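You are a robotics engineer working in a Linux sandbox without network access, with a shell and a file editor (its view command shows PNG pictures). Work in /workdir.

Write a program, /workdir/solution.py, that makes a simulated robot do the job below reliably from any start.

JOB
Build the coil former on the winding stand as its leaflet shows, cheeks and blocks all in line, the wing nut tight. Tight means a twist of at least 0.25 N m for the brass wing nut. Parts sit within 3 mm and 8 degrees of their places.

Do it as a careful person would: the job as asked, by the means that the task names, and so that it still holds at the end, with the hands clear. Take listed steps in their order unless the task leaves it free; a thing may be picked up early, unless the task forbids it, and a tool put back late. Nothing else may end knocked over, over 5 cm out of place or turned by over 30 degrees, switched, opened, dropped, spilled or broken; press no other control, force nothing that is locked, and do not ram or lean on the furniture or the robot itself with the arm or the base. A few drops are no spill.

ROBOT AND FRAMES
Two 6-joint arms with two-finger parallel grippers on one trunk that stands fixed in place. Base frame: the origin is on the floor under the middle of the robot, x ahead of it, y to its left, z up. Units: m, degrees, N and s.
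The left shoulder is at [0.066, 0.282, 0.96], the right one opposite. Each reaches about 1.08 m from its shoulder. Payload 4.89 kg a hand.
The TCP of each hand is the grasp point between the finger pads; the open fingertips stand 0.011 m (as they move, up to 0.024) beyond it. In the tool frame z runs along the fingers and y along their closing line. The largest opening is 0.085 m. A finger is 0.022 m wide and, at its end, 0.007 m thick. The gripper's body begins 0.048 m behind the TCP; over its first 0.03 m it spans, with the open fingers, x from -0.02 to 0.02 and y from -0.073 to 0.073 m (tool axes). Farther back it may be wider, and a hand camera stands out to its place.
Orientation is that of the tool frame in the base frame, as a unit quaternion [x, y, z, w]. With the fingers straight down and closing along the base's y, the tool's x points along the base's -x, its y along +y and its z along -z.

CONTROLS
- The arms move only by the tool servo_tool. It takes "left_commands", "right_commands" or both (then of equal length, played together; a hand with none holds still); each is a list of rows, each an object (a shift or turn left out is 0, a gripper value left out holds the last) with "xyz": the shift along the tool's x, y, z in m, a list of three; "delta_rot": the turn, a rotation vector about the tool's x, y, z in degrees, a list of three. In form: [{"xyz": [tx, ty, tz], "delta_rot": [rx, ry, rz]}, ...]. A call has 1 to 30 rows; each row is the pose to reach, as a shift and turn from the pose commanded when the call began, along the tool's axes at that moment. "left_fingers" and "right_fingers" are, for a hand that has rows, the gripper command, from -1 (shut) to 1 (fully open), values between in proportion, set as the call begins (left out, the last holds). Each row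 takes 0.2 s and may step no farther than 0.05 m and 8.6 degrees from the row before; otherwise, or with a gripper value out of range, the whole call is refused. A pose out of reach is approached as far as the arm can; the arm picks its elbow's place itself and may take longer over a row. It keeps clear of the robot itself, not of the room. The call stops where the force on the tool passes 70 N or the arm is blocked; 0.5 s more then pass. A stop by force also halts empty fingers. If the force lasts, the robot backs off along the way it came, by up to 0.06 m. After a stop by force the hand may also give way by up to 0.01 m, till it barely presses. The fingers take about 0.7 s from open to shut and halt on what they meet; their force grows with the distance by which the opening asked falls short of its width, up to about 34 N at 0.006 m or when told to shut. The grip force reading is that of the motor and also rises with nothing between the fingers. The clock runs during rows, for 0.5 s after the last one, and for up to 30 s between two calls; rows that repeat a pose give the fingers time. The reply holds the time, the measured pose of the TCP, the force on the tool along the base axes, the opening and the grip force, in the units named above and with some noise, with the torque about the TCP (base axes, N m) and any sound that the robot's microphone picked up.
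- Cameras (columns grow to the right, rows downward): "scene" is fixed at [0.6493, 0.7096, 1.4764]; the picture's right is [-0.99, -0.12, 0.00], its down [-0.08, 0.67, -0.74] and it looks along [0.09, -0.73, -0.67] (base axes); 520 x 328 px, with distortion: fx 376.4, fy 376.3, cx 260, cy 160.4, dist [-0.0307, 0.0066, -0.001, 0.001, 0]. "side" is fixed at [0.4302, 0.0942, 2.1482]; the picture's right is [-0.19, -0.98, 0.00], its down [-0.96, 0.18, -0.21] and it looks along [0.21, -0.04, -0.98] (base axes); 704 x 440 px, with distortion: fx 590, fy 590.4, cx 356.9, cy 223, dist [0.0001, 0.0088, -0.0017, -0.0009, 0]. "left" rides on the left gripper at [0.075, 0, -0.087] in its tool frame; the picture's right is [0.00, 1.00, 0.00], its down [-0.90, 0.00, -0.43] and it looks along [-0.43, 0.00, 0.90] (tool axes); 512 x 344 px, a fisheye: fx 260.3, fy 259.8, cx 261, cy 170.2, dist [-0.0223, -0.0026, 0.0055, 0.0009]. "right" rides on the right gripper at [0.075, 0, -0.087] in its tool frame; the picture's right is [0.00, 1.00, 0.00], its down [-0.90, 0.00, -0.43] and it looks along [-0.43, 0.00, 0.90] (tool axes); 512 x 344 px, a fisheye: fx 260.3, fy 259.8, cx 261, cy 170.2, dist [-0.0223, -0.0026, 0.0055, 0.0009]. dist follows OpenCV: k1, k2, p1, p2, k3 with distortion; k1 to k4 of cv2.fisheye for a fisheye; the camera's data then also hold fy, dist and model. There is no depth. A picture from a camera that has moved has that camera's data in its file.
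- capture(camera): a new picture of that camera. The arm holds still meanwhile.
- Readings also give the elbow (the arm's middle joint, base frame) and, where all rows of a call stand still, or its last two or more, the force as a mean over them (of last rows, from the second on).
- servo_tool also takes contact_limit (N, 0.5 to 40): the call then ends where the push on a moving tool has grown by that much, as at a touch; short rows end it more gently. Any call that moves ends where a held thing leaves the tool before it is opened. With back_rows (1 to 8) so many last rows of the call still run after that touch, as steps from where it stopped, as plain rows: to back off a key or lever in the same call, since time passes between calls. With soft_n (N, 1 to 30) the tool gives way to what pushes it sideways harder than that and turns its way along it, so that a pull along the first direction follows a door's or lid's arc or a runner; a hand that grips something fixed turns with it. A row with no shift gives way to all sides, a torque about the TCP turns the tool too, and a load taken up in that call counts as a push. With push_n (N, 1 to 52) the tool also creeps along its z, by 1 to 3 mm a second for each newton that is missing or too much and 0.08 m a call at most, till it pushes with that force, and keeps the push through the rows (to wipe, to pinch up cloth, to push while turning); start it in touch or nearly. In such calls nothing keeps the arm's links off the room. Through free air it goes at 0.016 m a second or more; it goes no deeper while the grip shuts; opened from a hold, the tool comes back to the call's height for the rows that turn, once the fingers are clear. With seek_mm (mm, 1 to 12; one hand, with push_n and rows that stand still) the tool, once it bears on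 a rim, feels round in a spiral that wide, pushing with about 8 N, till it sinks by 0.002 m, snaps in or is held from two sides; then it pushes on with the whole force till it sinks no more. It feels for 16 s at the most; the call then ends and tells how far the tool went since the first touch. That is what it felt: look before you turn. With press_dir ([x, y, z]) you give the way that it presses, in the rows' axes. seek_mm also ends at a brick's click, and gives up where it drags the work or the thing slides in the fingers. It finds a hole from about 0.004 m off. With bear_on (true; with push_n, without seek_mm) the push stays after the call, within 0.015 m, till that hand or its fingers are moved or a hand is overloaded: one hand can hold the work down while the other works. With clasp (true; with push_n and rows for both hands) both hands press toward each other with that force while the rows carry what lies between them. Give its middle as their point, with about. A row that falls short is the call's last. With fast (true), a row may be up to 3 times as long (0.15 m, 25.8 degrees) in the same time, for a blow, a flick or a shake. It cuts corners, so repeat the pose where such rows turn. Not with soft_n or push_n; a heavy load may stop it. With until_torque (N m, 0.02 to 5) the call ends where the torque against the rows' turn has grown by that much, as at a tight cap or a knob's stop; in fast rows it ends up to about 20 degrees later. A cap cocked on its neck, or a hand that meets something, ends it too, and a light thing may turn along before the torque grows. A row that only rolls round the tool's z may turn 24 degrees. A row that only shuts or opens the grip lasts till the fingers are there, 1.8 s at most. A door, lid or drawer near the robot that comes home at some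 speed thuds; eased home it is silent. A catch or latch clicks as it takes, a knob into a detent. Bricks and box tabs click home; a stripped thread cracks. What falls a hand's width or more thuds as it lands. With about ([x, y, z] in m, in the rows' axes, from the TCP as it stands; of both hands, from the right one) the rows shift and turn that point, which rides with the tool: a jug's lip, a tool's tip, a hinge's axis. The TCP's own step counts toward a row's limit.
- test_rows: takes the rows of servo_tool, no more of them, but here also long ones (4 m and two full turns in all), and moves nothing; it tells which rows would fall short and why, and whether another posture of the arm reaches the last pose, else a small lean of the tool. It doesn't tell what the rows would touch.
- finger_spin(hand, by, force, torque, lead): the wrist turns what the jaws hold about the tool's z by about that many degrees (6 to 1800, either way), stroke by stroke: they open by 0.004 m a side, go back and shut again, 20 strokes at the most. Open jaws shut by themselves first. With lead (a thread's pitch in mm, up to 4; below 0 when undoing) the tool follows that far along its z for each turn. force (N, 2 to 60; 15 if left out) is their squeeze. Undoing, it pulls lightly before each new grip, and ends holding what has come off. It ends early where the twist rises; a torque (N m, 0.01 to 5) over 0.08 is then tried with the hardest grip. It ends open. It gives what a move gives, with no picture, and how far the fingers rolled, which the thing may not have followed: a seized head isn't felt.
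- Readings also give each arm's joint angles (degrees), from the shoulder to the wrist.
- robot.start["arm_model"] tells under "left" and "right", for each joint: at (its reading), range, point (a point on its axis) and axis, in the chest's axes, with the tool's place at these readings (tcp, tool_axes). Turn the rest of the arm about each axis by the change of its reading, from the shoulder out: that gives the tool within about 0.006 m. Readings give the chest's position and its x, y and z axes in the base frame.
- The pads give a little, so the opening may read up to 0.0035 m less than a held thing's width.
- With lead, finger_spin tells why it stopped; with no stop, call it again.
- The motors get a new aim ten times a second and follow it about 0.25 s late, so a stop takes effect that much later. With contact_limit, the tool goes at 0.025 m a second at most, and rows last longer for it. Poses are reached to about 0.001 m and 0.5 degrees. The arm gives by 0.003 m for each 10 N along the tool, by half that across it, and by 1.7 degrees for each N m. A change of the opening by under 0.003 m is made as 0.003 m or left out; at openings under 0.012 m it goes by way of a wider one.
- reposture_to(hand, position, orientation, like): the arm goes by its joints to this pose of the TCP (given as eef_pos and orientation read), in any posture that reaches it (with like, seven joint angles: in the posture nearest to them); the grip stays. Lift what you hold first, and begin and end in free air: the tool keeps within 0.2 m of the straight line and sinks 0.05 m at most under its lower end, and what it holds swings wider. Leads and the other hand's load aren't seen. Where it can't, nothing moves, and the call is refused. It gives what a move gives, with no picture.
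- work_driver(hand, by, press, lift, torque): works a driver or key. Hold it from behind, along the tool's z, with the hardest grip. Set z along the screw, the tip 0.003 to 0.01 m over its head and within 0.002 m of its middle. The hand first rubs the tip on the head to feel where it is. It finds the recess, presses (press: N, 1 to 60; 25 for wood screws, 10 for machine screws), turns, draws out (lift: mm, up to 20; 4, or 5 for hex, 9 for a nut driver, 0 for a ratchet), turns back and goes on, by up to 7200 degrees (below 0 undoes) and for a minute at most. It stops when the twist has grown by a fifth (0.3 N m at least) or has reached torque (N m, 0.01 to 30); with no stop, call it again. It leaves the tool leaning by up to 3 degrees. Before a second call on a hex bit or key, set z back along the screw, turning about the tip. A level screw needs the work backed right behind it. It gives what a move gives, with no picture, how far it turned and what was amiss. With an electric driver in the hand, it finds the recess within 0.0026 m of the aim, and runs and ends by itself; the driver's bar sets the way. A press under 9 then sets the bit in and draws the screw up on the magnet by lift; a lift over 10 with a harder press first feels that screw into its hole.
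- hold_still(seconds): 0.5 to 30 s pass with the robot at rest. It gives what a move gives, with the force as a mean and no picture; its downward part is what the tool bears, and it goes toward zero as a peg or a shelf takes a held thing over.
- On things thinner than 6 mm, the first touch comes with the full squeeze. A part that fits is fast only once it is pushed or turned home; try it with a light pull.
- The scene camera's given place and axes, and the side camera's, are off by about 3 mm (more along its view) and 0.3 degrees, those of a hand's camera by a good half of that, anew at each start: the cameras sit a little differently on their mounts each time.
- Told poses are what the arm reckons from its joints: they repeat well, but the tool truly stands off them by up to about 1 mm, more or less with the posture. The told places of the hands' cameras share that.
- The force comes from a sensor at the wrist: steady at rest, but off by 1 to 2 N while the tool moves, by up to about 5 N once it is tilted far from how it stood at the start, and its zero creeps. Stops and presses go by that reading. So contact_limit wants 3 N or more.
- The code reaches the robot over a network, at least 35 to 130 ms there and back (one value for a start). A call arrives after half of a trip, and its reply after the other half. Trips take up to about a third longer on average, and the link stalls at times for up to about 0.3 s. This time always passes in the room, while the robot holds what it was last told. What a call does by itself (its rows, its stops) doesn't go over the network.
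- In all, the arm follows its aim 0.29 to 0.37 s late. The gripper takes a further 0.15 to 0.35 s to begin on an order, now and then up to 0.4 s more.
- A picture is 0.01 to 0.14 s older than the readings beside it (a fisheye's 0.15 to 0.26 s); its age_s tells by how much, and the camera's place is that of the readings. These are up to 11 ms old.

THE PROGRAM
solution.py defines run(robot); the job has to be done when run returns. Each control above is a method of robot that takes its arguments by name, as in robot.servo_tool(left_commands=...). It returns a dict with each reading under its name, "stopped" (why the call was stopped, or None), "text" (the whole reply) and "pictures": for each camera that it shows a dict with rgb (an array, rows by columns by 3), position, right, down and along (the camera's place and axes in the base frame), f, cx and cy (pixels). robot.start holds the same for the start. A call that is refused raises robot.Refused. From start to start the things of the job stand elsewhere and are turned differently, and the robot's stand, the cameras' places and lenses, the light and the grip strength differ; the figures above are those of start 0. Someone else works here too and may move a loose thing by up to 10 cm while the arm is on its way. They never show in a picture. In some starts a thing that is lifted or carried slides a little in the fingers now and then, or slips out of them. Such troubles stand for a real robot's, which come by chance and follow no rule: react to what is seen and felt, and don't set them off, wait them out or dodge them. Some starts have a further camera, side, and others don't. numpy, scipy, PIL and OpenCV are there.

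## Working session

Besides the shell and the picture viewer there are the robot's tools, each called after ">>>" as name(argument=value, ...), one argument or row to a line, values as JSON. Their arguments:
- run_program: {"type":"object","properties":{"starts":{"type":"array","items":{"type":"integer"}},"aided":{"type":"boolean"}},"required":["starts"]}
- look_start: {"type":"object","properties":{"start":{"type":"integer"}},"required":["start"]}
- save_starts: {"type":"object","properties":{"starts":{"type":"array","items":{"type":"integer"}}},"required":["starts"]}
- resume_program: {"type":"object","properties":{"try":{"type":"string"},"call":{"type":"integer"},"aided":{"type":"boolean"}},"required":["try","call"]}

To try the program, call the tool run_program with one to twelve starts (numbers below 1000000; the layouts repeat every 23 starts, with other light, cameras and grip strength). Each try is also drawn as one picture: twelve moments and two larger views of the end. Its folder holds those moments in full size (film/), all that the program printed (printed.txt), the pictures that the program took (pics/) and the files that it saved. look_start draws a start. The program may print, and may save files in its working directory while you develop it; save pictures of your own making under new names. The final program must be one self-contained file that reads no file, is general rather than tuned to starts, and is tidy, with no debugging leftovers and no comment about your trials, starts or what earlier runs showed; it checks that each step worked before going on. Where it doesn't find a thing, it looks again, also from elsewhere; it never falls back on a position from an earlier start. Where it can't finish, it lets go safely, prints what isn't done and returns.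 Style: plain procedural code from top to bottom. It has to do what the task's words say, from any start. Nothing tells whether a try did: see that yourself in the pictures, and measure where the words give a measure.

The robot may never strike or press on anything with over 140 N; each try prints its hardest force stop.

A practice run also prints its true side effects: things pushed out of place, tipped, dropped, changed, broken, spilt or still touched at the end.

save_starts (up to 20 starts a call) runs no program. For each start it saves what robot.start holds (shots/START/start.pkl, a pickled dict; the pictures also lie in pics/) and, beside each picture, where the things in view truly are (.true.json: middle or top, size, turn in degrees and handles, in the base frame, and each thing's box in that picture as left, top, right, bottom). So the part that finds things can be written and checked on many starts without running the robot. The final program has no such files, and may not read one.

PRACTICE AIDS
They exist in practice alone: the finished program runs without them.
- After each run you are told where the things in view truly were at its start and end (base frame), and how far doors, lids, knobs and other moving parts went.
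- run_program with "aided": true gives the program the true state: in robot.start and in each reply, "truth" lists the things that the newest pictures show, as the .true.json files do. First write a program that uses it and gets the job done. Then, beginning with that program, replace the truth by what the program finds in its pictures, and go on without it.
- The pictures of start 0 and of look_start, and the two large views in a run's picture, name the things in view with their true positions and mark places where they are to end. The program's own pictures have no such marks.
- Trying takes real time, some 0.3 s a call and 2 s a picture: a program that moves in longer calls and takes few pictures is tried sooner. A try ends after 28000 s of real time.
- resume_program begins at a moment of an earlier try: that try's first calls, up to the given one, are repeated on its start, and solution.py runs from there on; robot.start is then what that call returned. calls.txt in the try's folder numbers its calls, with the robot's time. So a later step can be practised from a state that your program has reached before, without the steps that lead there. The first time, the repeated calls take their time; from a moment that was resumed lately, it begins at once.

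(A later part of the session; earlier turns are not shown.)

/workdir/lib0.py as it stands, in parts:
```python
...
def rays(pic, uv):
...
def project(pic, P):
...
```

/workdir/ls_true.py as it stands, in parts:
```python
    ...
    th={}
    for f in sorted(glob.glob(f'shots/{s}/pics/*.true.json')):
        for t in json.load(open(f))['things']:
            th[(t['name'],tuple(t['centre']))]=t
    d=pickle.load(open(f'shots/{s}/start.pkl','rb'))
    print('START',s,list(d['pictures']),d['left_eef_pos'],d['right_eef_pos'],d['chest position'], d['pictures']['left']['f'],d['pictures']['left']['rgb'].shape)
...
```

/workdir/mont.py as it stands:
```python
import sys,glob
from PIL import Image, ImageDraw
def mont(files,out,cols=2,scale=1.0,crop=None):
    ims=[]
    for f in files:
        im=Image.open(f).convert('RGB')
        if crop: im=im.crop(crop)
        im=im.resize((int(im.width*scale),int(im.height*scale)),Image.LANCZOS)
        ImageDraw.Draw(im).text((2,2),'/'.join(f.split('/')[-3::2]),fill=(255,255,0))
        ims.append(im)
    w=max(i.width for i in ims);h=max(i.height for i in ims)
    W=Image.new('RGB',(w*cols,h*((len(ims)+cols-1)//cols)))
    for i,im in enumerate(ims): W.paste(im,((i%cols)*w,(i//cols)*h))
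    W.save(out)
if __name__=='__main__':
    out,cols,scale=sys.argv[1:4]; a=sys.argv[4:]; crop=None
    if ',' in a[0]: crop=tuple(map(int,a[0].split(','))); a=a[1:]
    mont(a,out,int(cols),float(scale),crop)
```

View /workdir/v/m.png

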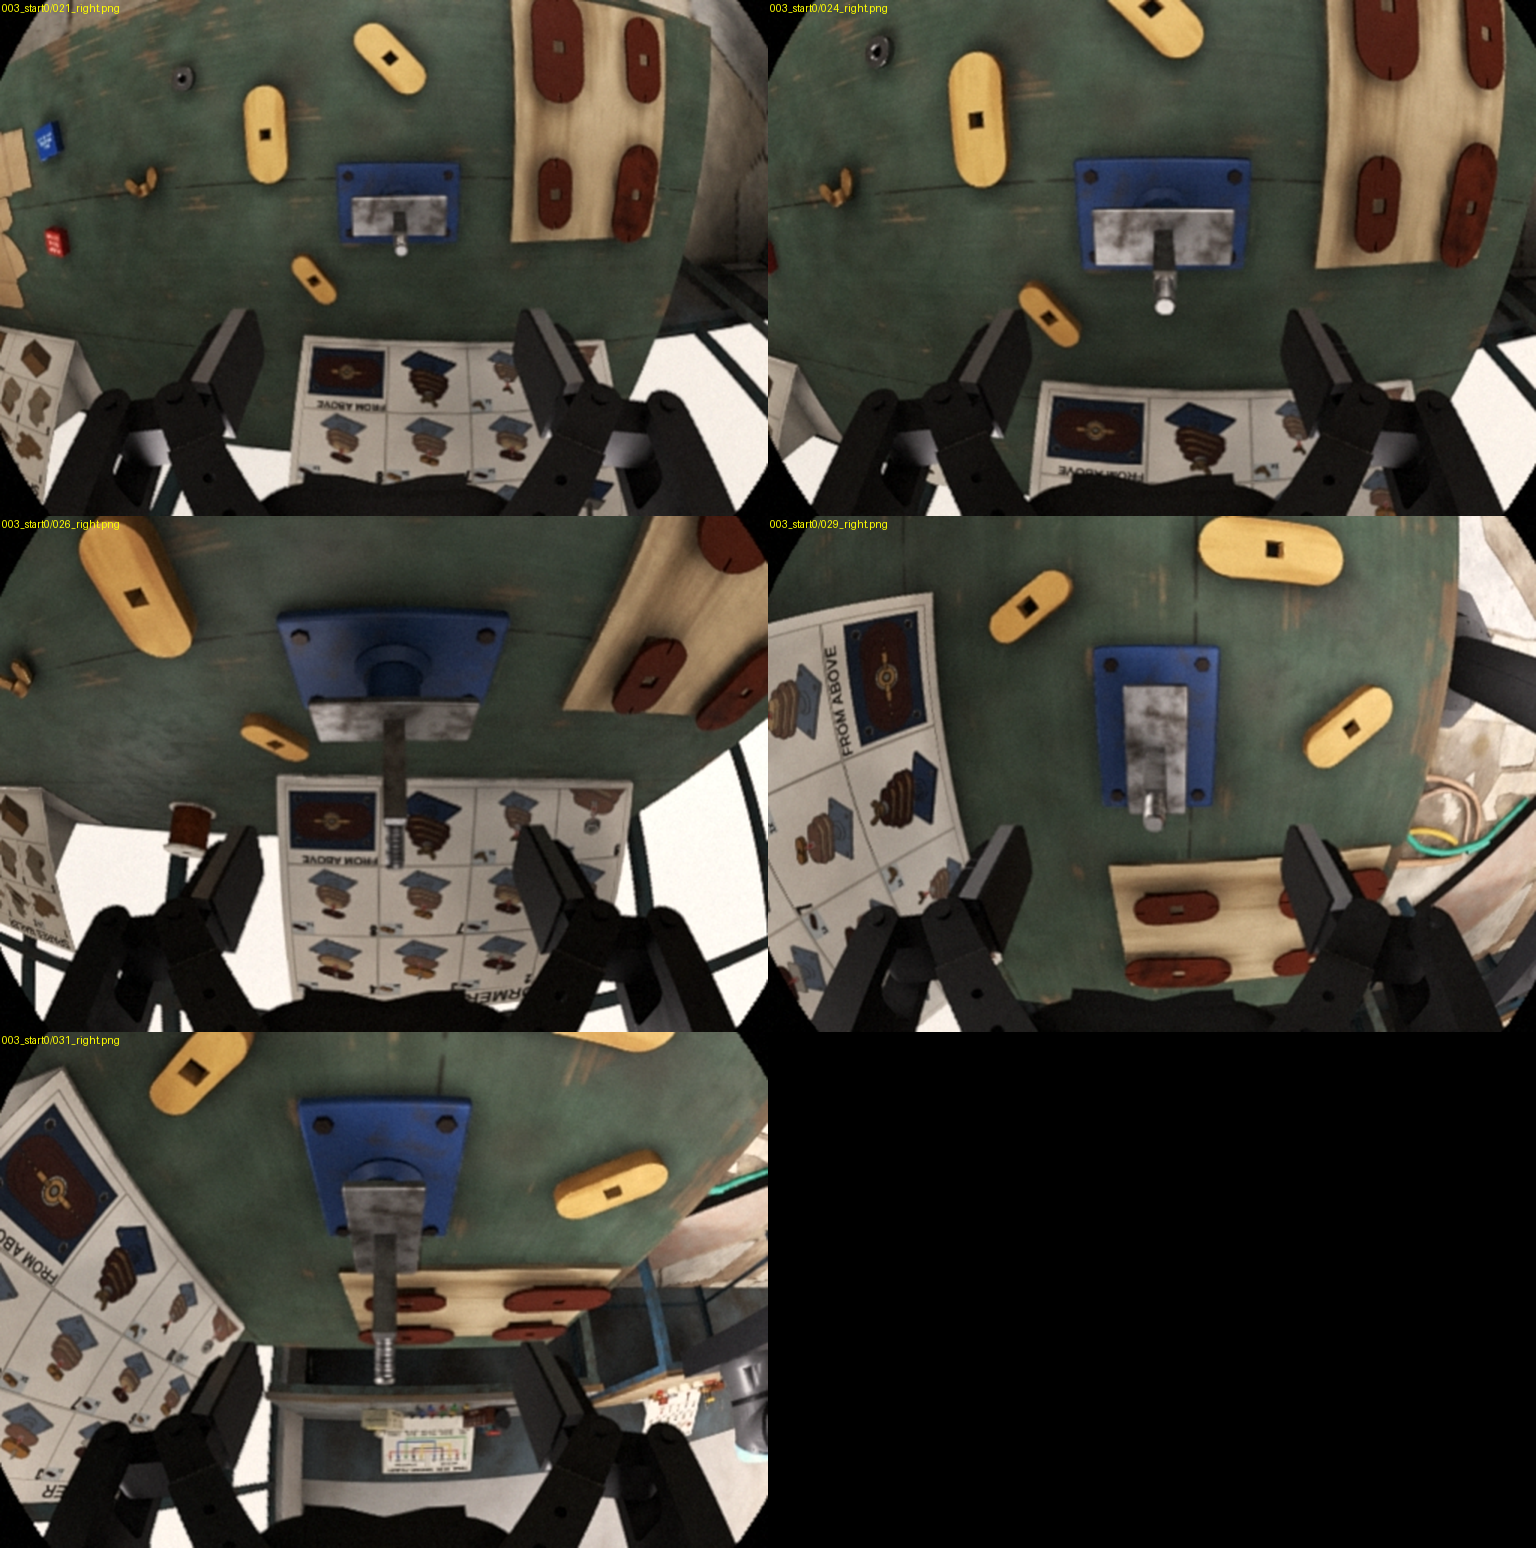

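View /workdir/v/m2.png

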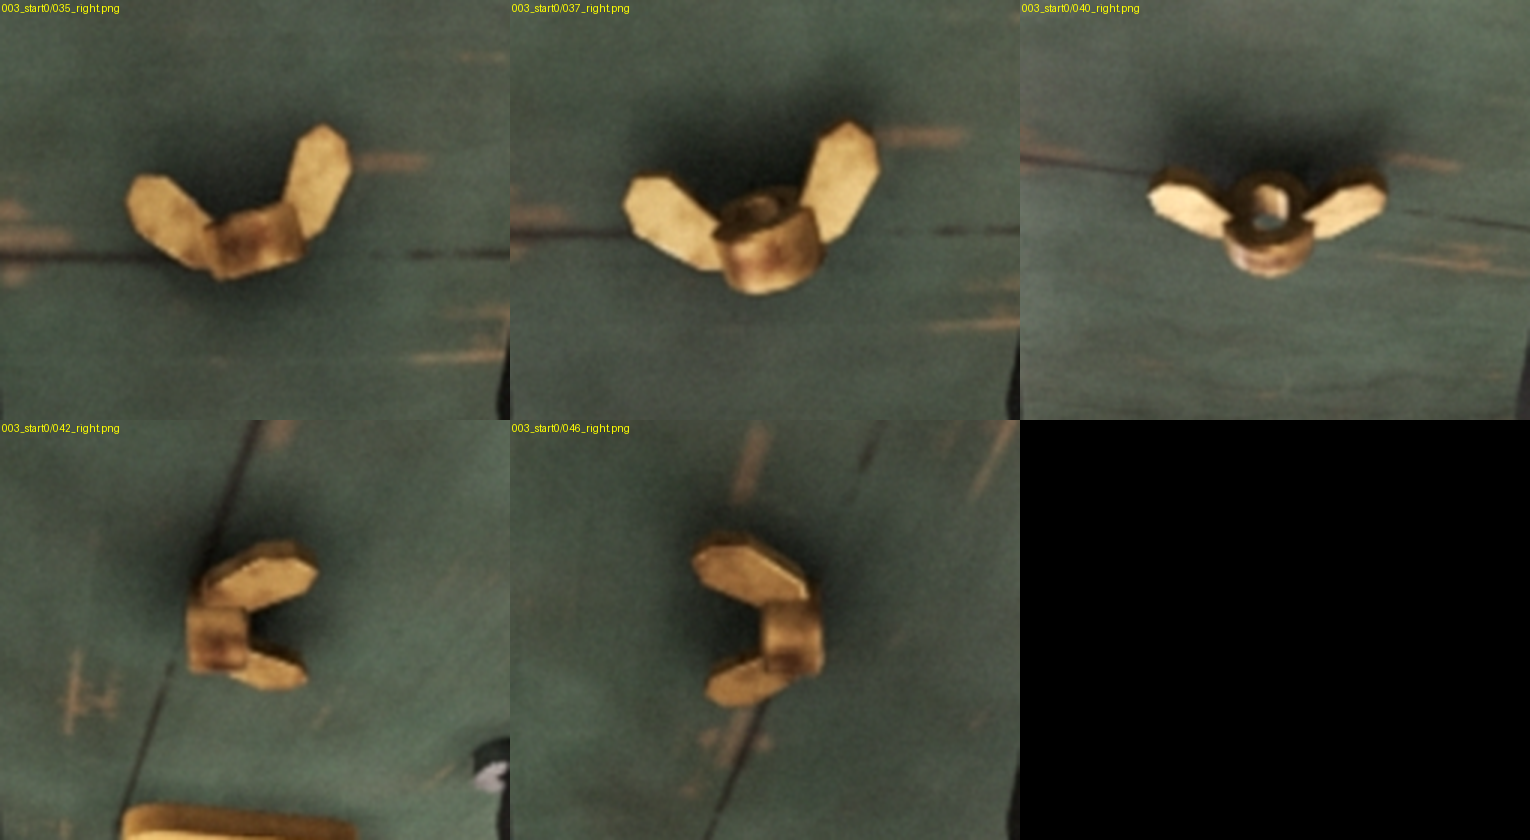

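View /workdir/v/m3.png

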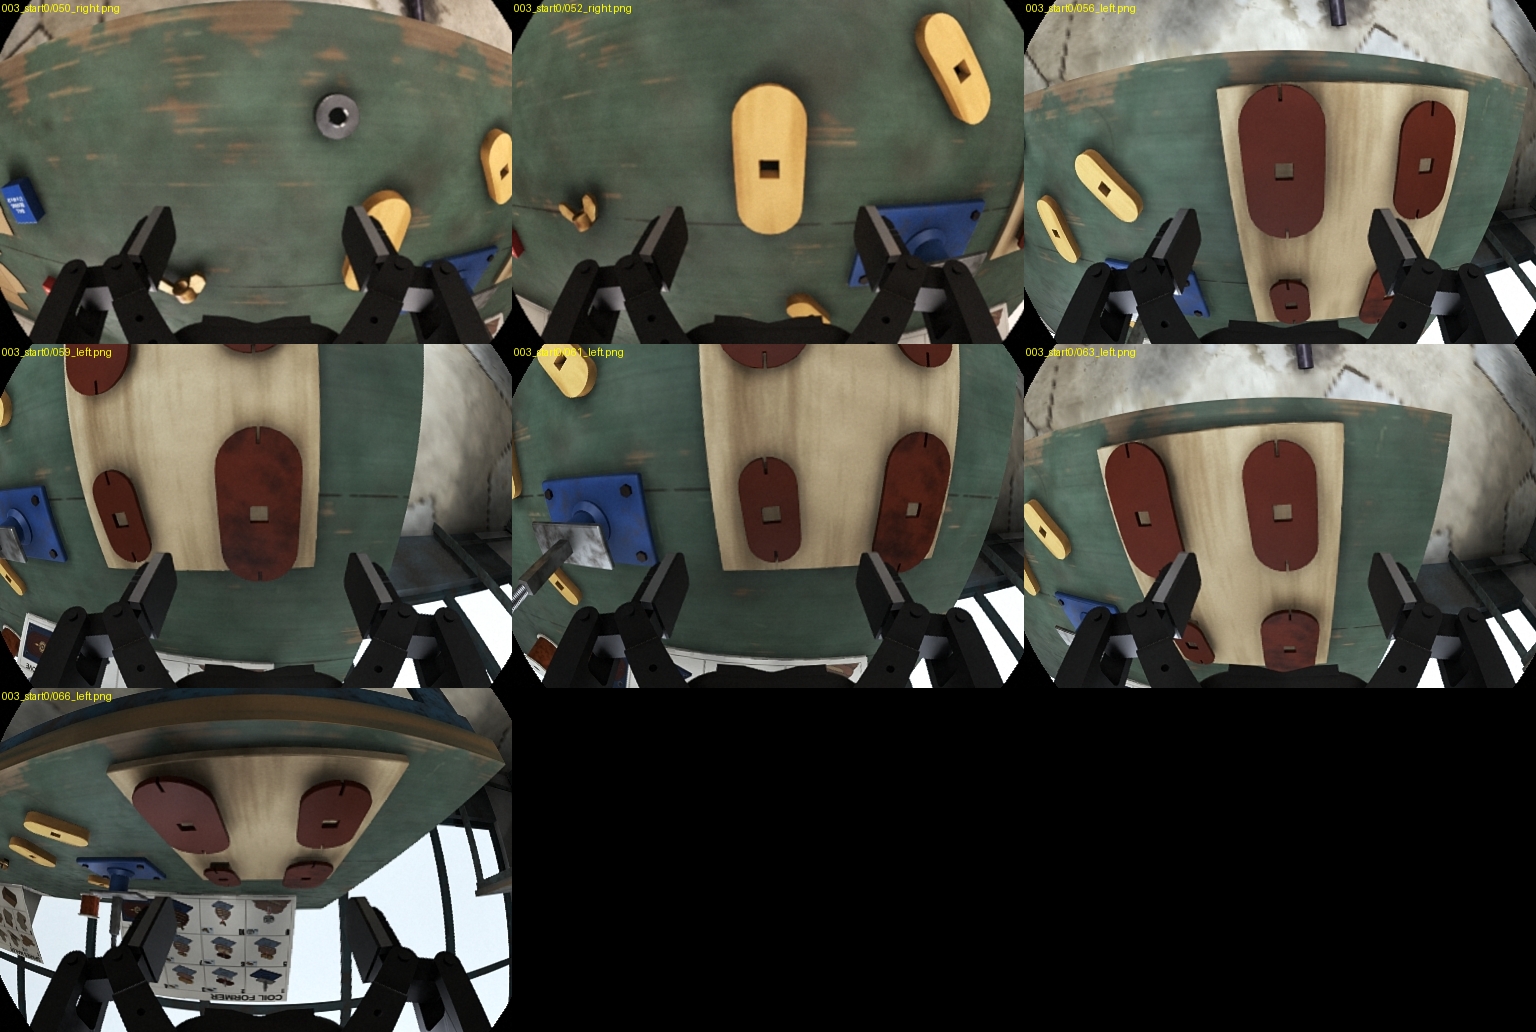

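```bash
cd /workdir; cat > t.py <<'E'
from lib0 import *
np.set_printoptions(precision=4,suppress=True)
sh=dict(pickle.load(open('runs/003_start0/shots.pkl','rb')))
print(sh['stand0_0'].keys(), sh['stand0_0']['text'])
P=[list(sh[k]['pictures'].values())[0] for k in ('stand0_-25','stand0_0','stand0_40','stand90_0','stand90_40')]
off=[(0,0),(768,0),(0,516),(768,516),(0,1032)]
def tri(d):
    A=np.zeros((3,3));b=np.zeros(3)
    for i,uv in d.items():
        p=P[i];uv=(np.array(uv)-off[i]+.5)/1.5-.5
        r=rays(p,uv)[0];M=np.eye(3)-np.outer(r,r);A+=M;b+=M@p['position']
    return np.linalg.solve(A,b)
print('base --',tri({0:(337,164),1:(1074,160),2:(277,616),3:(1219,648),4:(472,1103)}))
print('base -+',tri({0:(459,164),1:(1250,159),2:(509,616),3:(1213,805)}))
print('base +-',tri({0:(339,241),1:(1084,269),3:(1094,648),4:(299,1103)}))
print('plate --',tri({0:(352,197),1:(1093,210),2:(309,705),3:(1188,686),4:(425,1188)}))
print('plate -+',tri({0:(447,196),1:(1235,209),2:(479,705),3:(1185,812),4:(418,1272)}))
print('plate +-',tri({0:(353,236),1:(1096,265),2:(319,741),3:(1123,686),4:(343,1188)}))
print('top',tri({0:(401,250),1:(1164,307),2:(394,866),3:(1154,824),4:(385,1383)}))
print('shoulder',tri({2:(394,822),4:(385,1337)}))
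E
python3 t.py; python3 mont.py v/m.png 3 5 213,120,313,250 runs/003_start0/pics/{024,026,031}_right.png
```

```text
dict_keys(['stopped', 'text', 'taken', 'truth', 'pictures']) taken
base -- [ 0.8058 -0.0541  0.7348]
base -+ [0.8046 0.0719 0.736 ]
base +- [ 0.8931 -0.0545  0.7351]
plate -- [ 0.8304 -0.0351  0.7777]
plate -+ [0.8294 0.0538 0.7776]
plate +- [ 0.8691 -0.0357  0.7781]
top [0.8496 0.0091 0.8582]
shoulder [0.8499 0.0091 0.8355]
```

View /workdir/v/m.png

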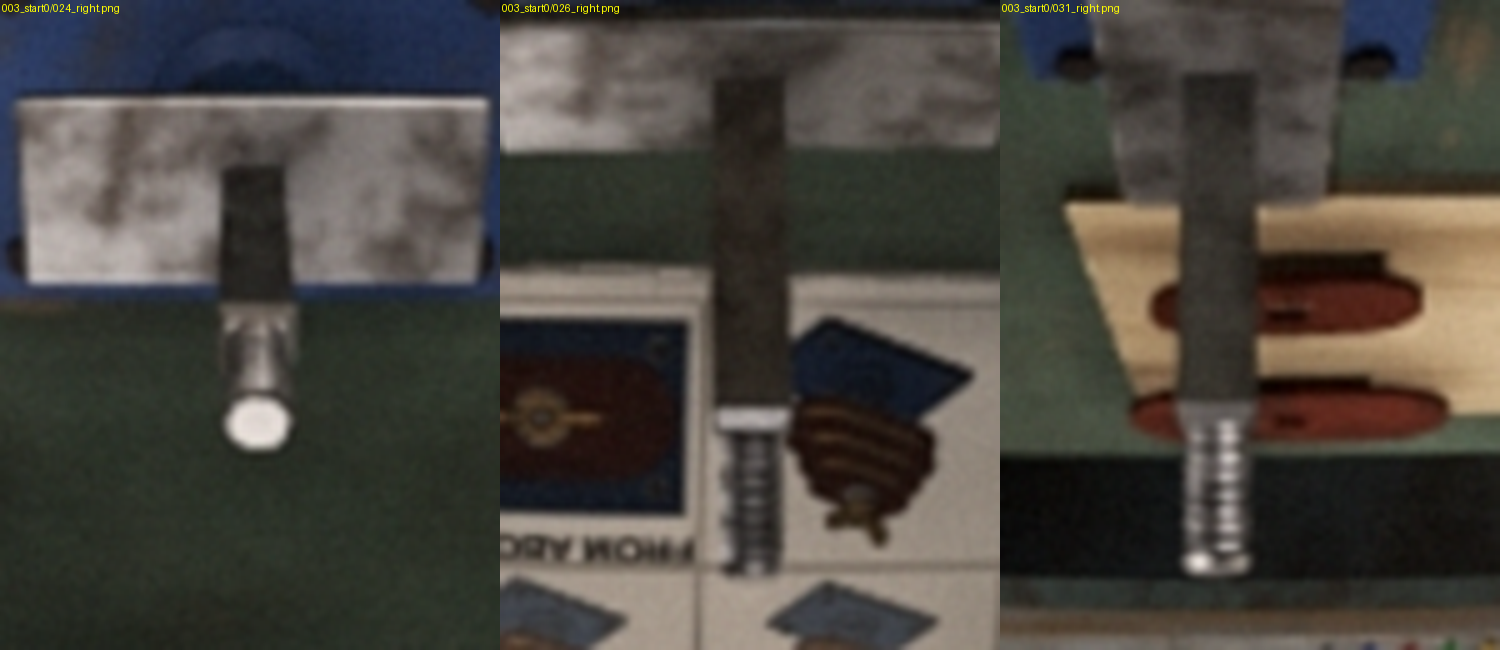

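```bash
cd /workdir; python3 mont.py v/m.png 4 0.75 $(for i in $(seq 0 22); do echo shots/$i/pics/000_scene.png; done);  python3 mont.py v/m2.png 4 0.75 $(for i in $(seq 0 22); do echo shots/$i/pics/000_right.png; done)
```

```text
(no output)
```

View /workdir/v/m.png

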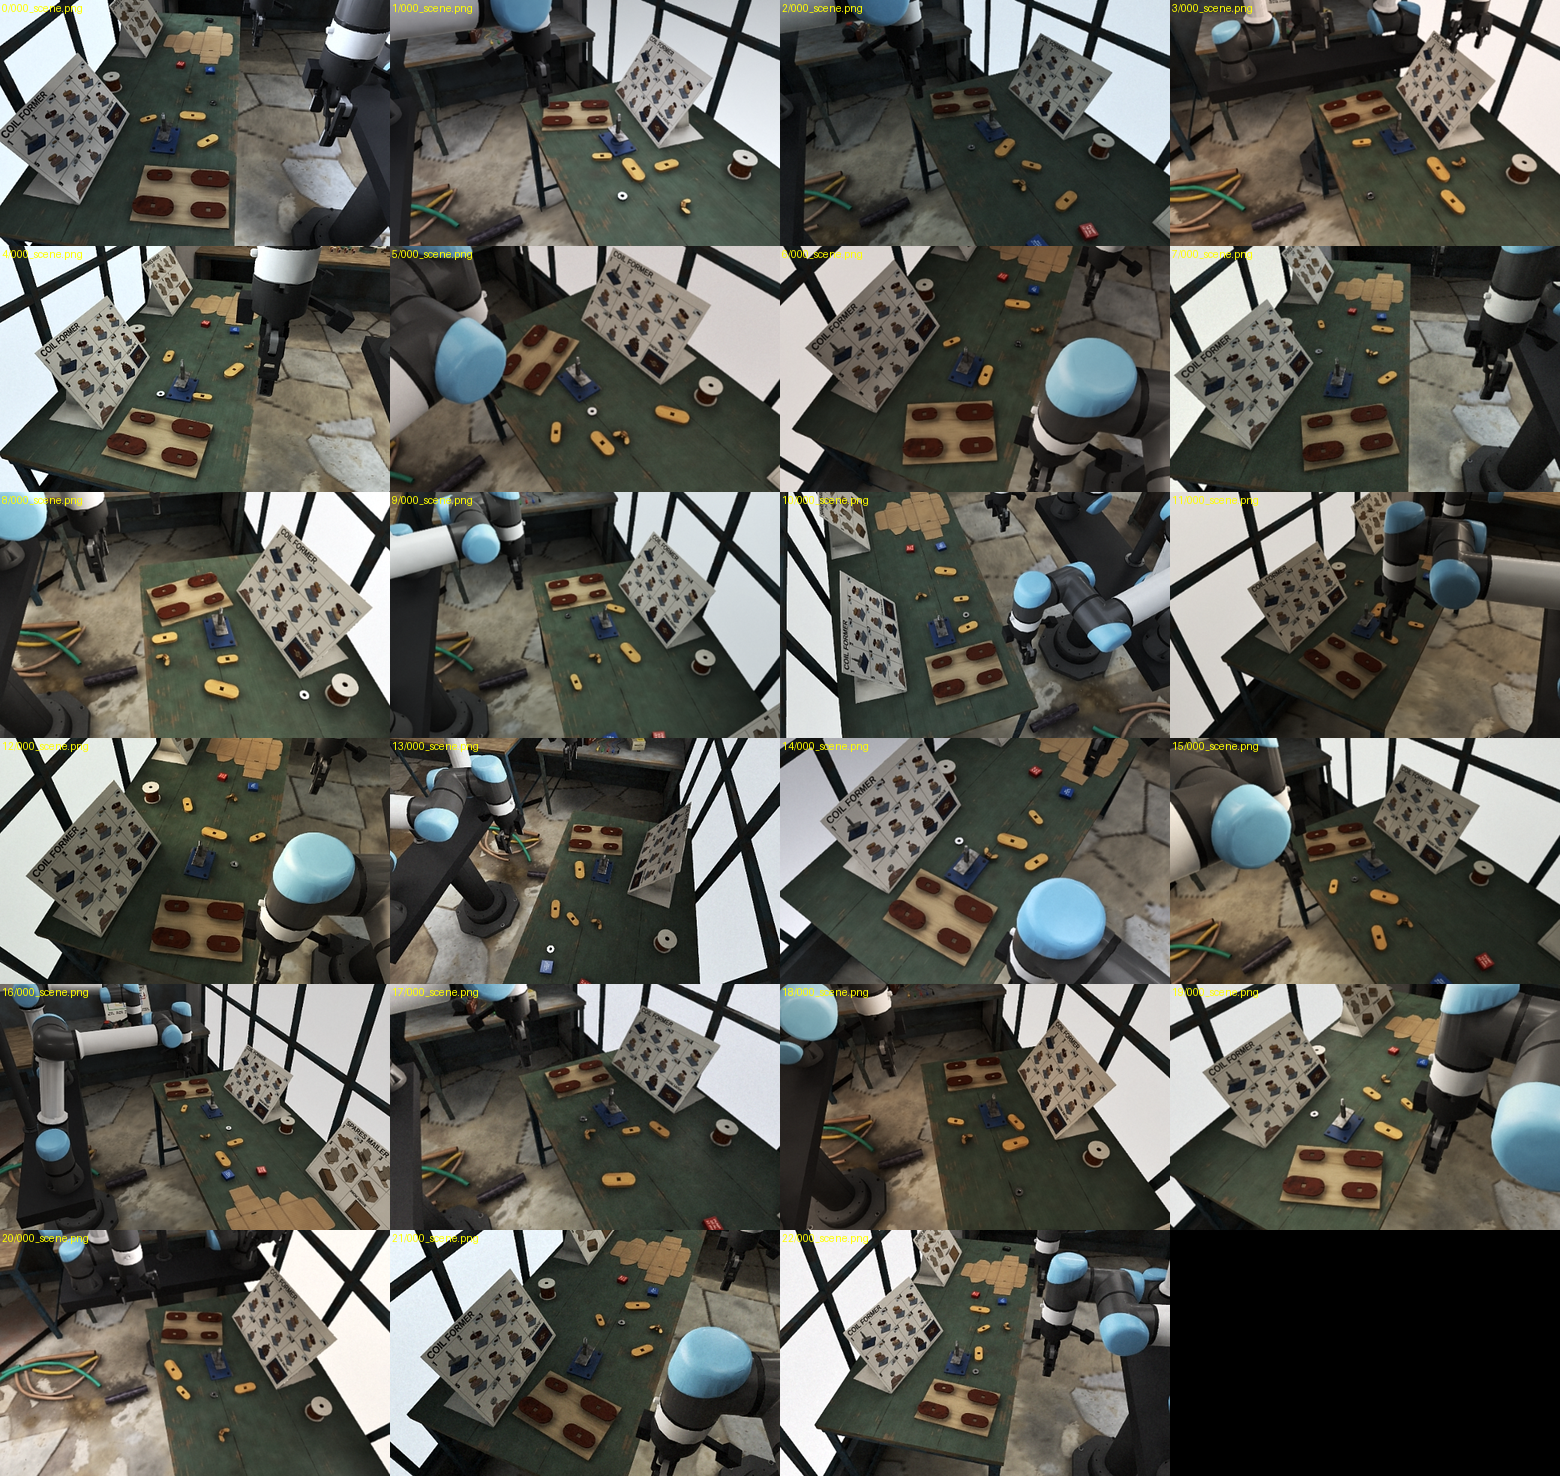

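View /workdir/v/m2.png

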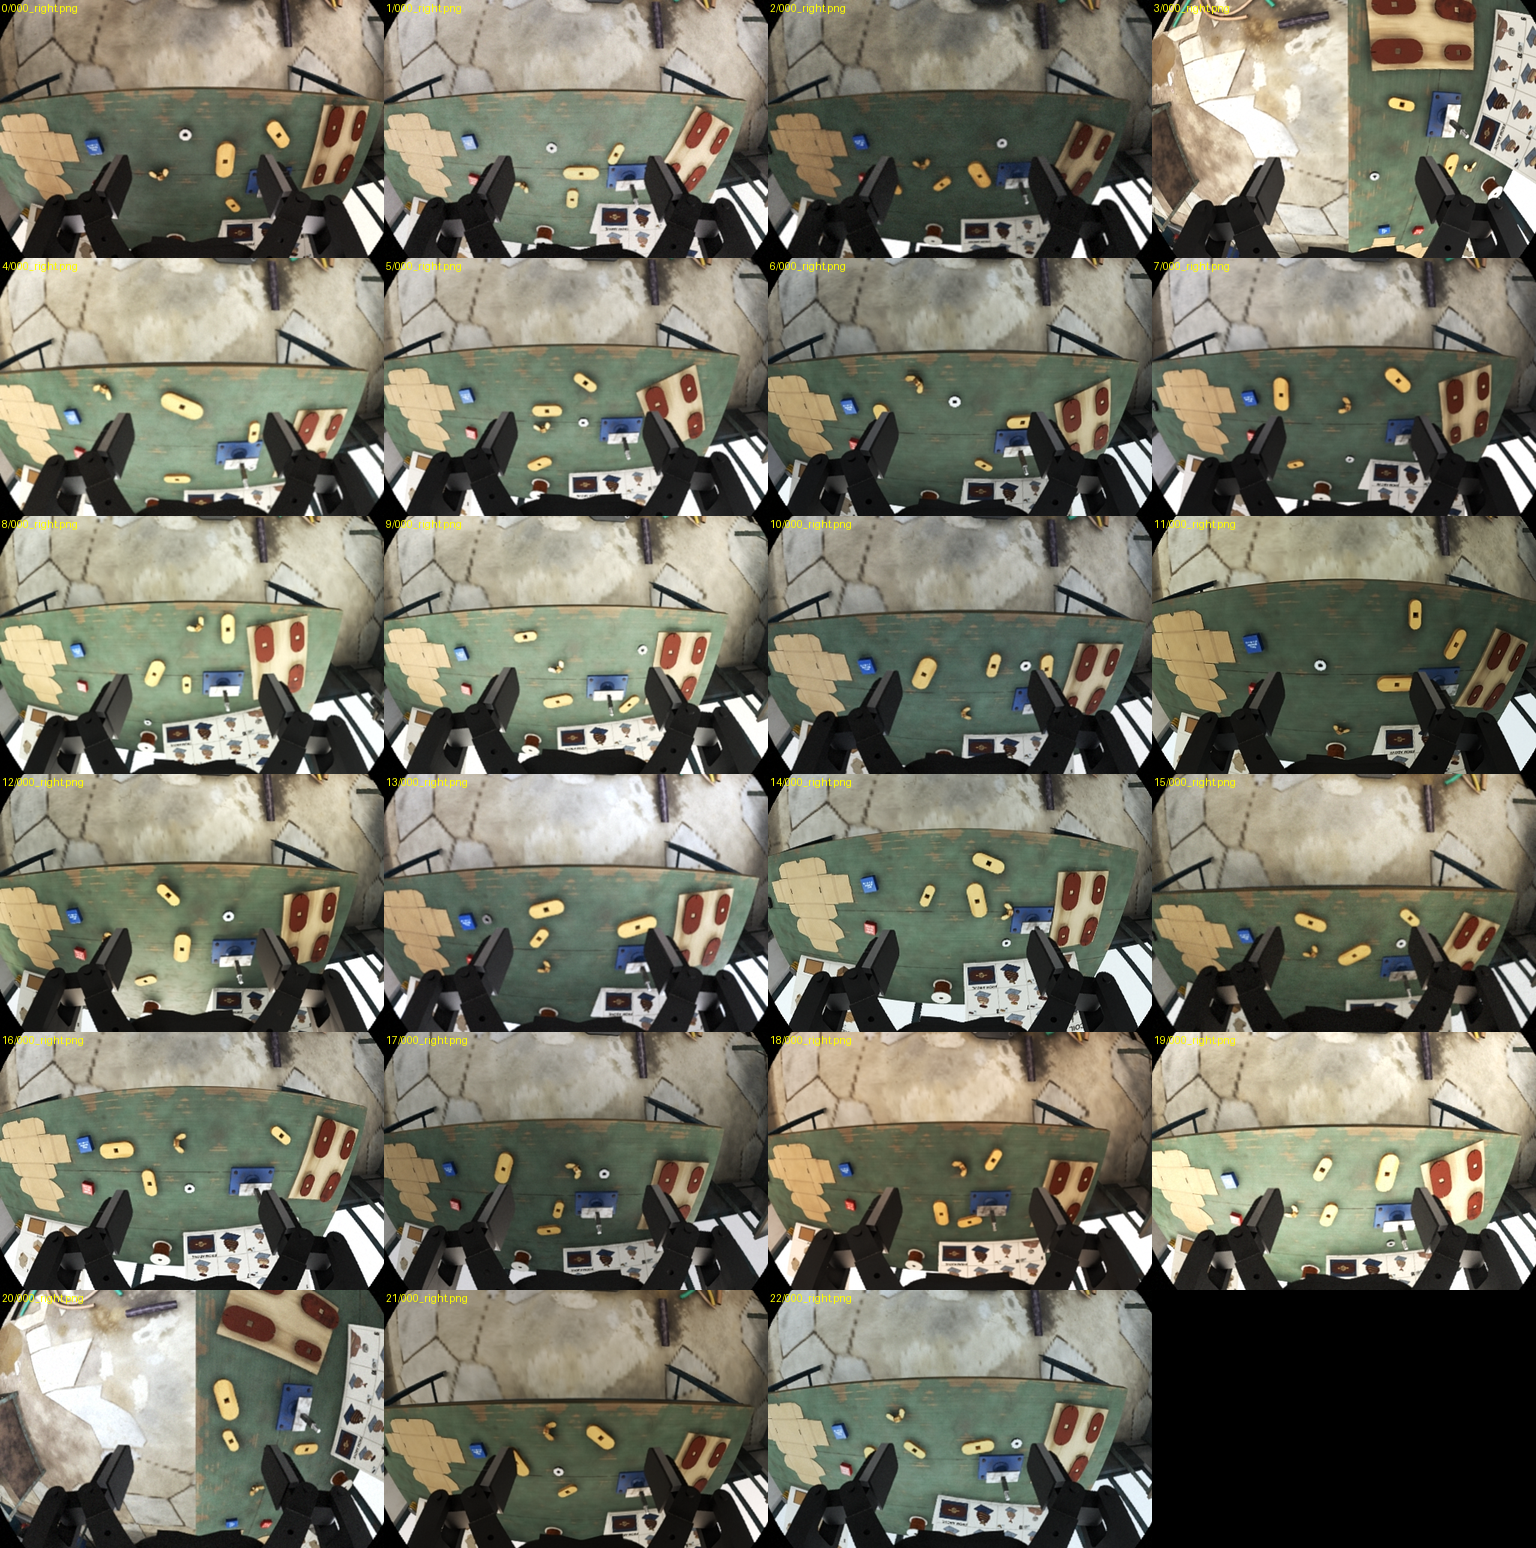

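```bash
cd /workdir; cat > t.py <<'E'
from lib0 import *
import json,glob
np.set_printoptions(precision=3,suppress=True)
def top_view(pic, centre, half, res):
    g = np.arange(-half, half+res/2, res)
    X, Y = np.meshgrid(centre[0] + g, centre[1] + g)
    P=np.stack([X, Y, np.full_like(X, centre[2])], -1)
    uv = project(pic, P).astype(np.float32)
    im=cv2.remap(pic['rgb'], uv[...,0], uv[...,1], cv2.INTER_LINEAR)
    return im.astype(np.float32), P
def find_stand(pics):
    res=0.004
    B=[]
    for pic in pics:
        im,P=top_view(pic,[0.75,0,0.738],0.55,res)
        r,g,b=np.moveaxis(im,-1,0)
        B.append(((b>1.3*g+3)&(b>1.6*r+3)).astype(np.float32))
    B=np.mean(B,0)
    best=(-1,)
    g=np.arange(-25,26)*res; X,Y=np.meshgrid(g,g)
    for yaw in range(0,180,5):
        c,s=np.cos(np.radians(yaw)),np.sin(np.radians(yaw))
        d=np.maximum(abs(c*X+s*Y)-0.065,abs(-s*X+c*Y)-0.045)
        a=(d<0)&(d>-0.02); o=(d>0.002)&(d<0.02)
        k=(a/a.sum()-o/o.sum()).astype(np.float32)
        m=cv2.filter2D(B,-1,k,borderType=cv2.BORDER_CONSTANT)
        i=np.unravel_index(m.argmax(),m.shape)
        if m[i]>best[0]: best=(m[i],P[i],yaw)
    return best
out={}
for s in range(23):
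    d=pickle.load(open(f'shots/{s}/start.pkl','rb'))
    sc,p,yaw=find_stand([d['pictures'][k] for k in('scene','left','right')])
    sc2,p2,yaw2=find_stand([d['pictures'][k] for k in('side',)])
    th={}
    for f in sorted(glob.glob(f'shots/{s}/pics/*.true.json')):
        for t in json.load(open(f))['things']: th[(t['name'],tuple(t['centre']))]=t
    far=[(n.replace(' former',''),round(min(np.hypot(c[0]-.06,c[1]-.42),np.hypot(c[0]-.06,c[1]+.42)),3).item()) for n,c in th]
    out[s]=(p2,yaw2,list(th.values()))
    print(s,round(sc,2),p[:2],yaw,p2[:2],yaw2,'L %.3f R %.3f'%(np.hypot(p[0]-.06,p[1]-.42),np.hypot(p[0]-.06,p[1]+.42)),[f for f in far if f[1]>0.9])
pickle.dump(out,open('layouts.pkl','wb'))
E
python3 t.py
```

```text
0 0.33 [0.844 0.014] 90 [0.848 0.006] 90 L 0.883 R 0.896 [('small block', 0.941)]
1 0.46 [0.844 0.006] 85 [0.852 0.006] 90 L 0.887 R 0.892 [('medium block', 0.918)]
2 0.56 [0.848 0.014] 85 [0.856 0.01 ] 90 L 0.886 R 0.900 []
3 0.45 [0.64  0.098] 175 [0.632 0.098] 0 L 0.663 R 0.778 [('medium block', 0.927)]
4 0.41 [ 0.848 -0.09 ] 85 [ 0.852 -0.09 ] 90 L 0.939 R 0.854 [('medium block', 0.918), ('small cheek', 0.927), ('steel clamp collar', 0.939)]
5 0.51 [0.848 0.014] 85 [0.852 0.01 ] 90 L 0.886 R 0.900 [('large block', 0.962)]
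6 0.48 [0.848 0.006] 85 [0.848 0.01 ] 90 L 0.890 R 0.896 [('small block', 0.948)]
7 0.34 [0.852 0.062] 85 [0.848 0.062] 90 L 0.869 R 0.927 [('small block', 0.953), ('steel clamp collar', 0.959)]
8 0.43 [ 0.852 -0.034] 90 [ 0.852 -0.046] 90 L 0.913 R 0.881 [('steel clamp collar', 0.994)]
9 0.33 [ 0.848 -0.074] 85 [ 0.852 -0.09 ] 85 L 0.930 R 0.861 [('medium block', 0.963)]
10 0.53 [0.848 0.058] 85 [0.848 0.062] 90 L 0.867 R 0.922 []
11 0.32 [0.844 0.054] 85 [0.852 0.062] 90 L 0.865 R 0.916 [('brass wing nut', 0.988)]
12 0.47 [0.848 0.006] 95 [0.852 0.006] 90 L 0.890 R 0.896 [('medium block', 0.935)]
13 0.51 [0.844 0.062] 95 [0.852 0.062] 90 L 0.862 R 0.920 []
14 0.41 [ 0.848 -0.09 ] 90 [ 0.852 -0.086] 90 L 0.939 R 0.854 [('small cheek', 0.933), ('steel clamp collar', 0.91)]
15 0.45 [0.9   0.006] 85 [0.904 0.01 ] 90 L 0.936 R 0.942 [('large cheek', 0.912), ('small cheek', 0.905)]
16 0.42 [ 0.848 -0.09 ] 85 [ 0.848 -0.086] 90 L 0.939 R 0.854 []
17 0.53 [ 0.848 -0.09 ] 85 [ 0.852 -0.094] 90 L 0.939 R 0.854 [('medium block', 0.927), ('small cheek', 0.912)]
18 0.44 [ 0.852 -0.09 ] 95 [ 0.86 -0.09] 90 L 0.942 R 0.858 [('medium block', 0.91), ('small cheek', 0.906)]
19 0.15 [0.788 0.018] 15 [0.852 0.014] 95 L 0.832 R 0.850 [('steel clamp collar', 1.004)]
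20 0.58 [0.636 0.098] 175 [0.636 0.102] 0 L 0.660 R 0.775 [('brass wing nut', 0.947)]
21 0.42 [0.9   0.062] 85 [0.904 0.062] 90 L 0.913 R 0.968 [('large cheek', 0.912), ('small block', 0.906), ('small cheek', 0.914)]
22 0.41 [0.848 0.01 ] 85 [0.852 0.01 ] 90 L 0.888 R 0.898 []
```

```bash
cd /workdir; cat > vis0.py <<'E'
from lib0 import *
from scipy import ndimage
def axes_of(pic): return np.array([pic['right'], pic['down'], pic['along']], float)
def corrected(pic, c):
    A = axes_of(pic); B = Rot.from_rotvec(c[3:]).as_matrix() @ A
    return dict(pic, position=np.array(pic['position']) + c[:3] @ A, right=B[0], down=B[1], along=B[2])
def prism(ring, z0, z1, taper=1.0):
    ring = np.asarray(ring, float)
    return np.vstack([np.c_[ring, np.full(len(ring), z0)], np.c_[ring * taper, np.full(len(ring), z1)]])
def rect(a, b): return np.array([[a, b], [-a, b], [-a, -b], [a, -b]]) / 2
def oval(l, w, n=32):
    t = (np.arange(n) + 0.5) * 2 * np.pi / n
    return np.c_[np.cos(t) * w / 2 + np.sign(np.cos(t)) * (l - w) / 2, np.sin(t) * w / 2]
def outline(pic, pieces, hiders=(), mutual=False, spacing=0.002, margin=2.0):
    A, c = axes_of(pic), np.array(pic['position'])
    hulls = []
    for V in list(pieces) + list(hiders):
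        q = (V - c) @ A.T
        H = V[cv2.convexHull((q[:, :2] / np.maximum(q[:, 2:], 1e-3)).astype(np.float32), returnPoints=False)[:, 0]]
        N = np.cross(H - c, np.roll(H, -1, 0) - c)
        N /= np.linalg.norm(N, axis=1, keepdims=True) + 1e-15
        N *= -np.sign(N @ (V.mean(0) - c))[:, None]
        hulls.append((H, N))
    out = []
    for i, (H, N) in enumerate(hulls[:len(pieces)]):
        E = np.roll(H, -1, 0) - H; L = np.linalg.norm(E, axis=1); cum = np.r_[0, np.cumsum(L)]
        s = np.arange(spacing / 2, cum[-1], spacing); k = np.searchsorted(cum, s) - 1
        P = H[k] + E[k] * ((s - cum[k]) / L[k])[:, None]
        r = (P - c) / np.linalg.norm(P - c, axis=1, keepdims=True)
        keep = np.ones(len(P), bool)
        for j, (_, M) in enumerate(hulls):
            if j > i or (mutual and j != i):
                keep &= (r @ M.T).max(1) > margin / pic['f']
        out.append((P[keep], (E[k] / L[k, None])[keep], N[k][keep], np.full(keep.sum(), i)))
    return [np.concatenate(o) for o in zip(*out)]
def edges(pic, P, T, N, reach):
    uv = project(pic, P); t = project(pic, P + T * 1e-4) - uv
    t /= np.linalg.norm(t, axis=1, keepdims=True) + 1e-12
    n = np.c_[t[:, 1], -t[:, 0]]
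    n *= np.sign(((project(pic, P + N * 1e-4) - uv) * n).sum(1))[:, None]
    s = np.arange(-reach - 1.5, reach + 1.6, 0.5)
    im = pic['rgb'].astype(np.float32); prof = 0
    for a in (-1.5, -0.75, 0, 0.75, 1.5):
        g = (uv[:, None] + n[:, None] * s[:, None] + t[:, None] * a).astype(np.float32)
        prof = prof + cv2.remap(im, g[..., 0], g[..., 1], cv2.INTER_CUBIC, borderMode=cv2.BORDER_REPLICATE) / 5
    G = np.linalg.norm(ndimage.gaussian_filter1d(prof, 1.2, axis=1, order=1, mode='nearest'), axis=2) * 2
    m = G[:, 1:-1]; peak = (m >= G[:, :-2]) & (m > G[:, 2:]) & (abs(s[1:-1]) <= reach)
    k = (m * peak * np.exp(-(s[1:-1] / reach) ** 2)).argmax(1); i = np.arange(len(k))
    a, b, c = G[i, k], G[i, k + 1], G[i, k + 2]
    d = s[k + 1] + 0.25 * (a - c) / np.minimum(a - 2 * b + c, -1e-6)
    h, w = im.shape[:2]
    ok = peak[i, k] & (uv[:, 0] > 3) & (uv[:, 0] < w - 4) & (uv[:, 1] > 3) & (uv[:, 1] < h - 4)
    return uv + n * np.where(ok, d, 0)[:, None], n, ok * np.clip((b - 2) / 10, 0, 1)
def draw(pic, P, scale=4, E=None, w=None, pad=12):
    uv = project(pic, P); lo = np.maximum(uv.min(0) - pad, 0).astype(int); hi = (uv.max(0) + pad).astype(int)
    im = cv2.resize(pic['rgb'][lo[1]:hi[1], lo[0]:hi[0]], None, fx=scale, fy=scale, interpolation=cv2.INTER_CUBIC)
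    for p in uv: cv2.circle(im, tuple(np.round((p - lo + .5) * scale - .5).astype(int).tolist()), 1, (0, 255, 0), -1)
    return im
def sheet(ims, out, width=1500):
    x = y = h = 0; pos = []
    for im in ims:
        if x + im.shape[1] > width: x = 0; y += h; h = 0
        pos.append((x, y)); x += im.shape[1]; h = max(h, im.shape[0])
    W = np.zeros((y + h, max(p[0] + im.shape[1] for p, im in zip(pos, ims)), 3), np.uint8)
    for (x, y), im in zip(pos, ims): W[y:y + im.shape[0], x:x + im.shape[1]] = im
    cv2.imwrite(out, W[..., ::-1])
def shapefit(pics, model, x0, sig, reaches=(6, 4, 3, 2, 2, 2), mutual=False, spacing=0.002, hiders=lambda p: ()):
    """x[:6] = camera correction; model(x[6:]) -> pieces; shape-aware through nearest hull edge"""
    x = np.array(x0, float); sig = np.array(sig, float)
    for reach in reaches:
        obs = []
        for pic in pics:
            p = corrected(pic, x[:6]); pieces = model(x[6:])
            P, T, N, I = outline(p, pieces, hiders(p), mutual, spacing)
            E, n, w = edges(p, P, T, N, reach)
            W = []
            allV = np.vstack(pieces); st = np.r_[0, np.cumsum([len(v) for v in pieces])]
            Wm = np.zeros((len(P), len(allV)))
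            for r, (q, t, i) in enumerate(zip(P, T, I)):
                V = pieces[i]; d = V - q; al = d @ t; on = np.where(np.linalg.norm(d - al[:, None] * t, axis=1) < 1e-7)[0]
                a = on[al[on].argmin()]; b = on[al[on].argmax()]; f = -al[a] / (al[b] - al[a])
                Wm[r, st[i] + a] = 1 - f; Wm[r, st[i] + b] = f
            obs.append((pic, Wm, E, n, w))
        def res(x):
            V = np.vstack(model(x[6:]))
            return np.concatenate([((project(corrected(pic, x[:6]), Wm @ V) - E) * n).sum(1) for pic, Wm, E, n, w in obs])
        w0 = np.concatenate([o[4] for o in obs])
        for it in range(4):
            r = res(x); J = np.array([(res(x + np.eye(len(x))[k] * 1e-6) - r) / 1e-6 for k in range(len(x))]).T
            w = w0 / (1 + (r / (reach / 5)) ** 2) ** 2 / 0.5 ** 2
            H = J.T @ (J * w[:, None]) + np.diag(sig ** -2.0)
            x -= np.linalg.solve(H, J.T @ (w * r) + (x - x0) / sig ** 2)
    r = res(x)
    print('median |r|', np.median(abs(r[w0 > .5])), 'inl', np.mean((abs(r) < .7) & (w0 > .2)))
    return x, np.sqrt(np.diag(np.linalg.inv(H)))
E
cat > t.py <<'E'
from vis0 import *
np.set_printoptions(precision=2,suppress=True,linewidth=200)
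sh=dict(pickle.load(open('runs/003_start0/shots.pkl','rb')))
P=[list(sh[k]['pictures'].values())[0] for k in ('stand0_-25','stand0_0','stand0_40','stand90_0','stand90_40')]
def model(x):
    px,py,yaw,bl,bw,b0,b1,pl,pw,p0,p1,a,a1,sd,s1=x
    ps=[prism(rect(bl,bw),b0,b1),prism(rect(pl,pw),p0,p1),prism(rect(a,a),p1,a1),prism(oval(sd,sd),a1,s1)]
    R=Rot.from_euler('z',yaw)
    return [R.apply(v)+[px,py,0] for v in ps]
x0=[0]*6+[.8497,.0091,np.pi/2,.127,.089,.728,.736,.089,.039,.773,.778,.011,.834,.0095,.858]
x,sd=shapefit(P,model,x0,[.002]*3+[.003]*3+[.01]*15)
print(x[:6]*1000,sd[:6]*1000);print(x[6:]*1000);print(sd[6:]*1000)
sheet([draw(corrected(p,x[:6]),outline(corrected(p,x[:6]),model(x[6:]))[0],3) for p in P],'v/m.png')
E
python3 t.py
```

```text
median |r| 0.29697484442379235 inl 0.8
[-0.1  -1.72  2.54  6.82 -1.96 -4.95] [0.12 0.24 0.84 0.67 0.49 0.72]
[ 850.17    9.64 1573.22  124.23   85.95  730.37  737.92   88.17   38.54  773.47  778.15   11.75  833.49    8.2   856.51]
[0.05 0.05 1.09 0.5  0.33 0.43 0.37 0.37 0.18 0.26 0.22 0.08 0.23 0.15 0.32]
```

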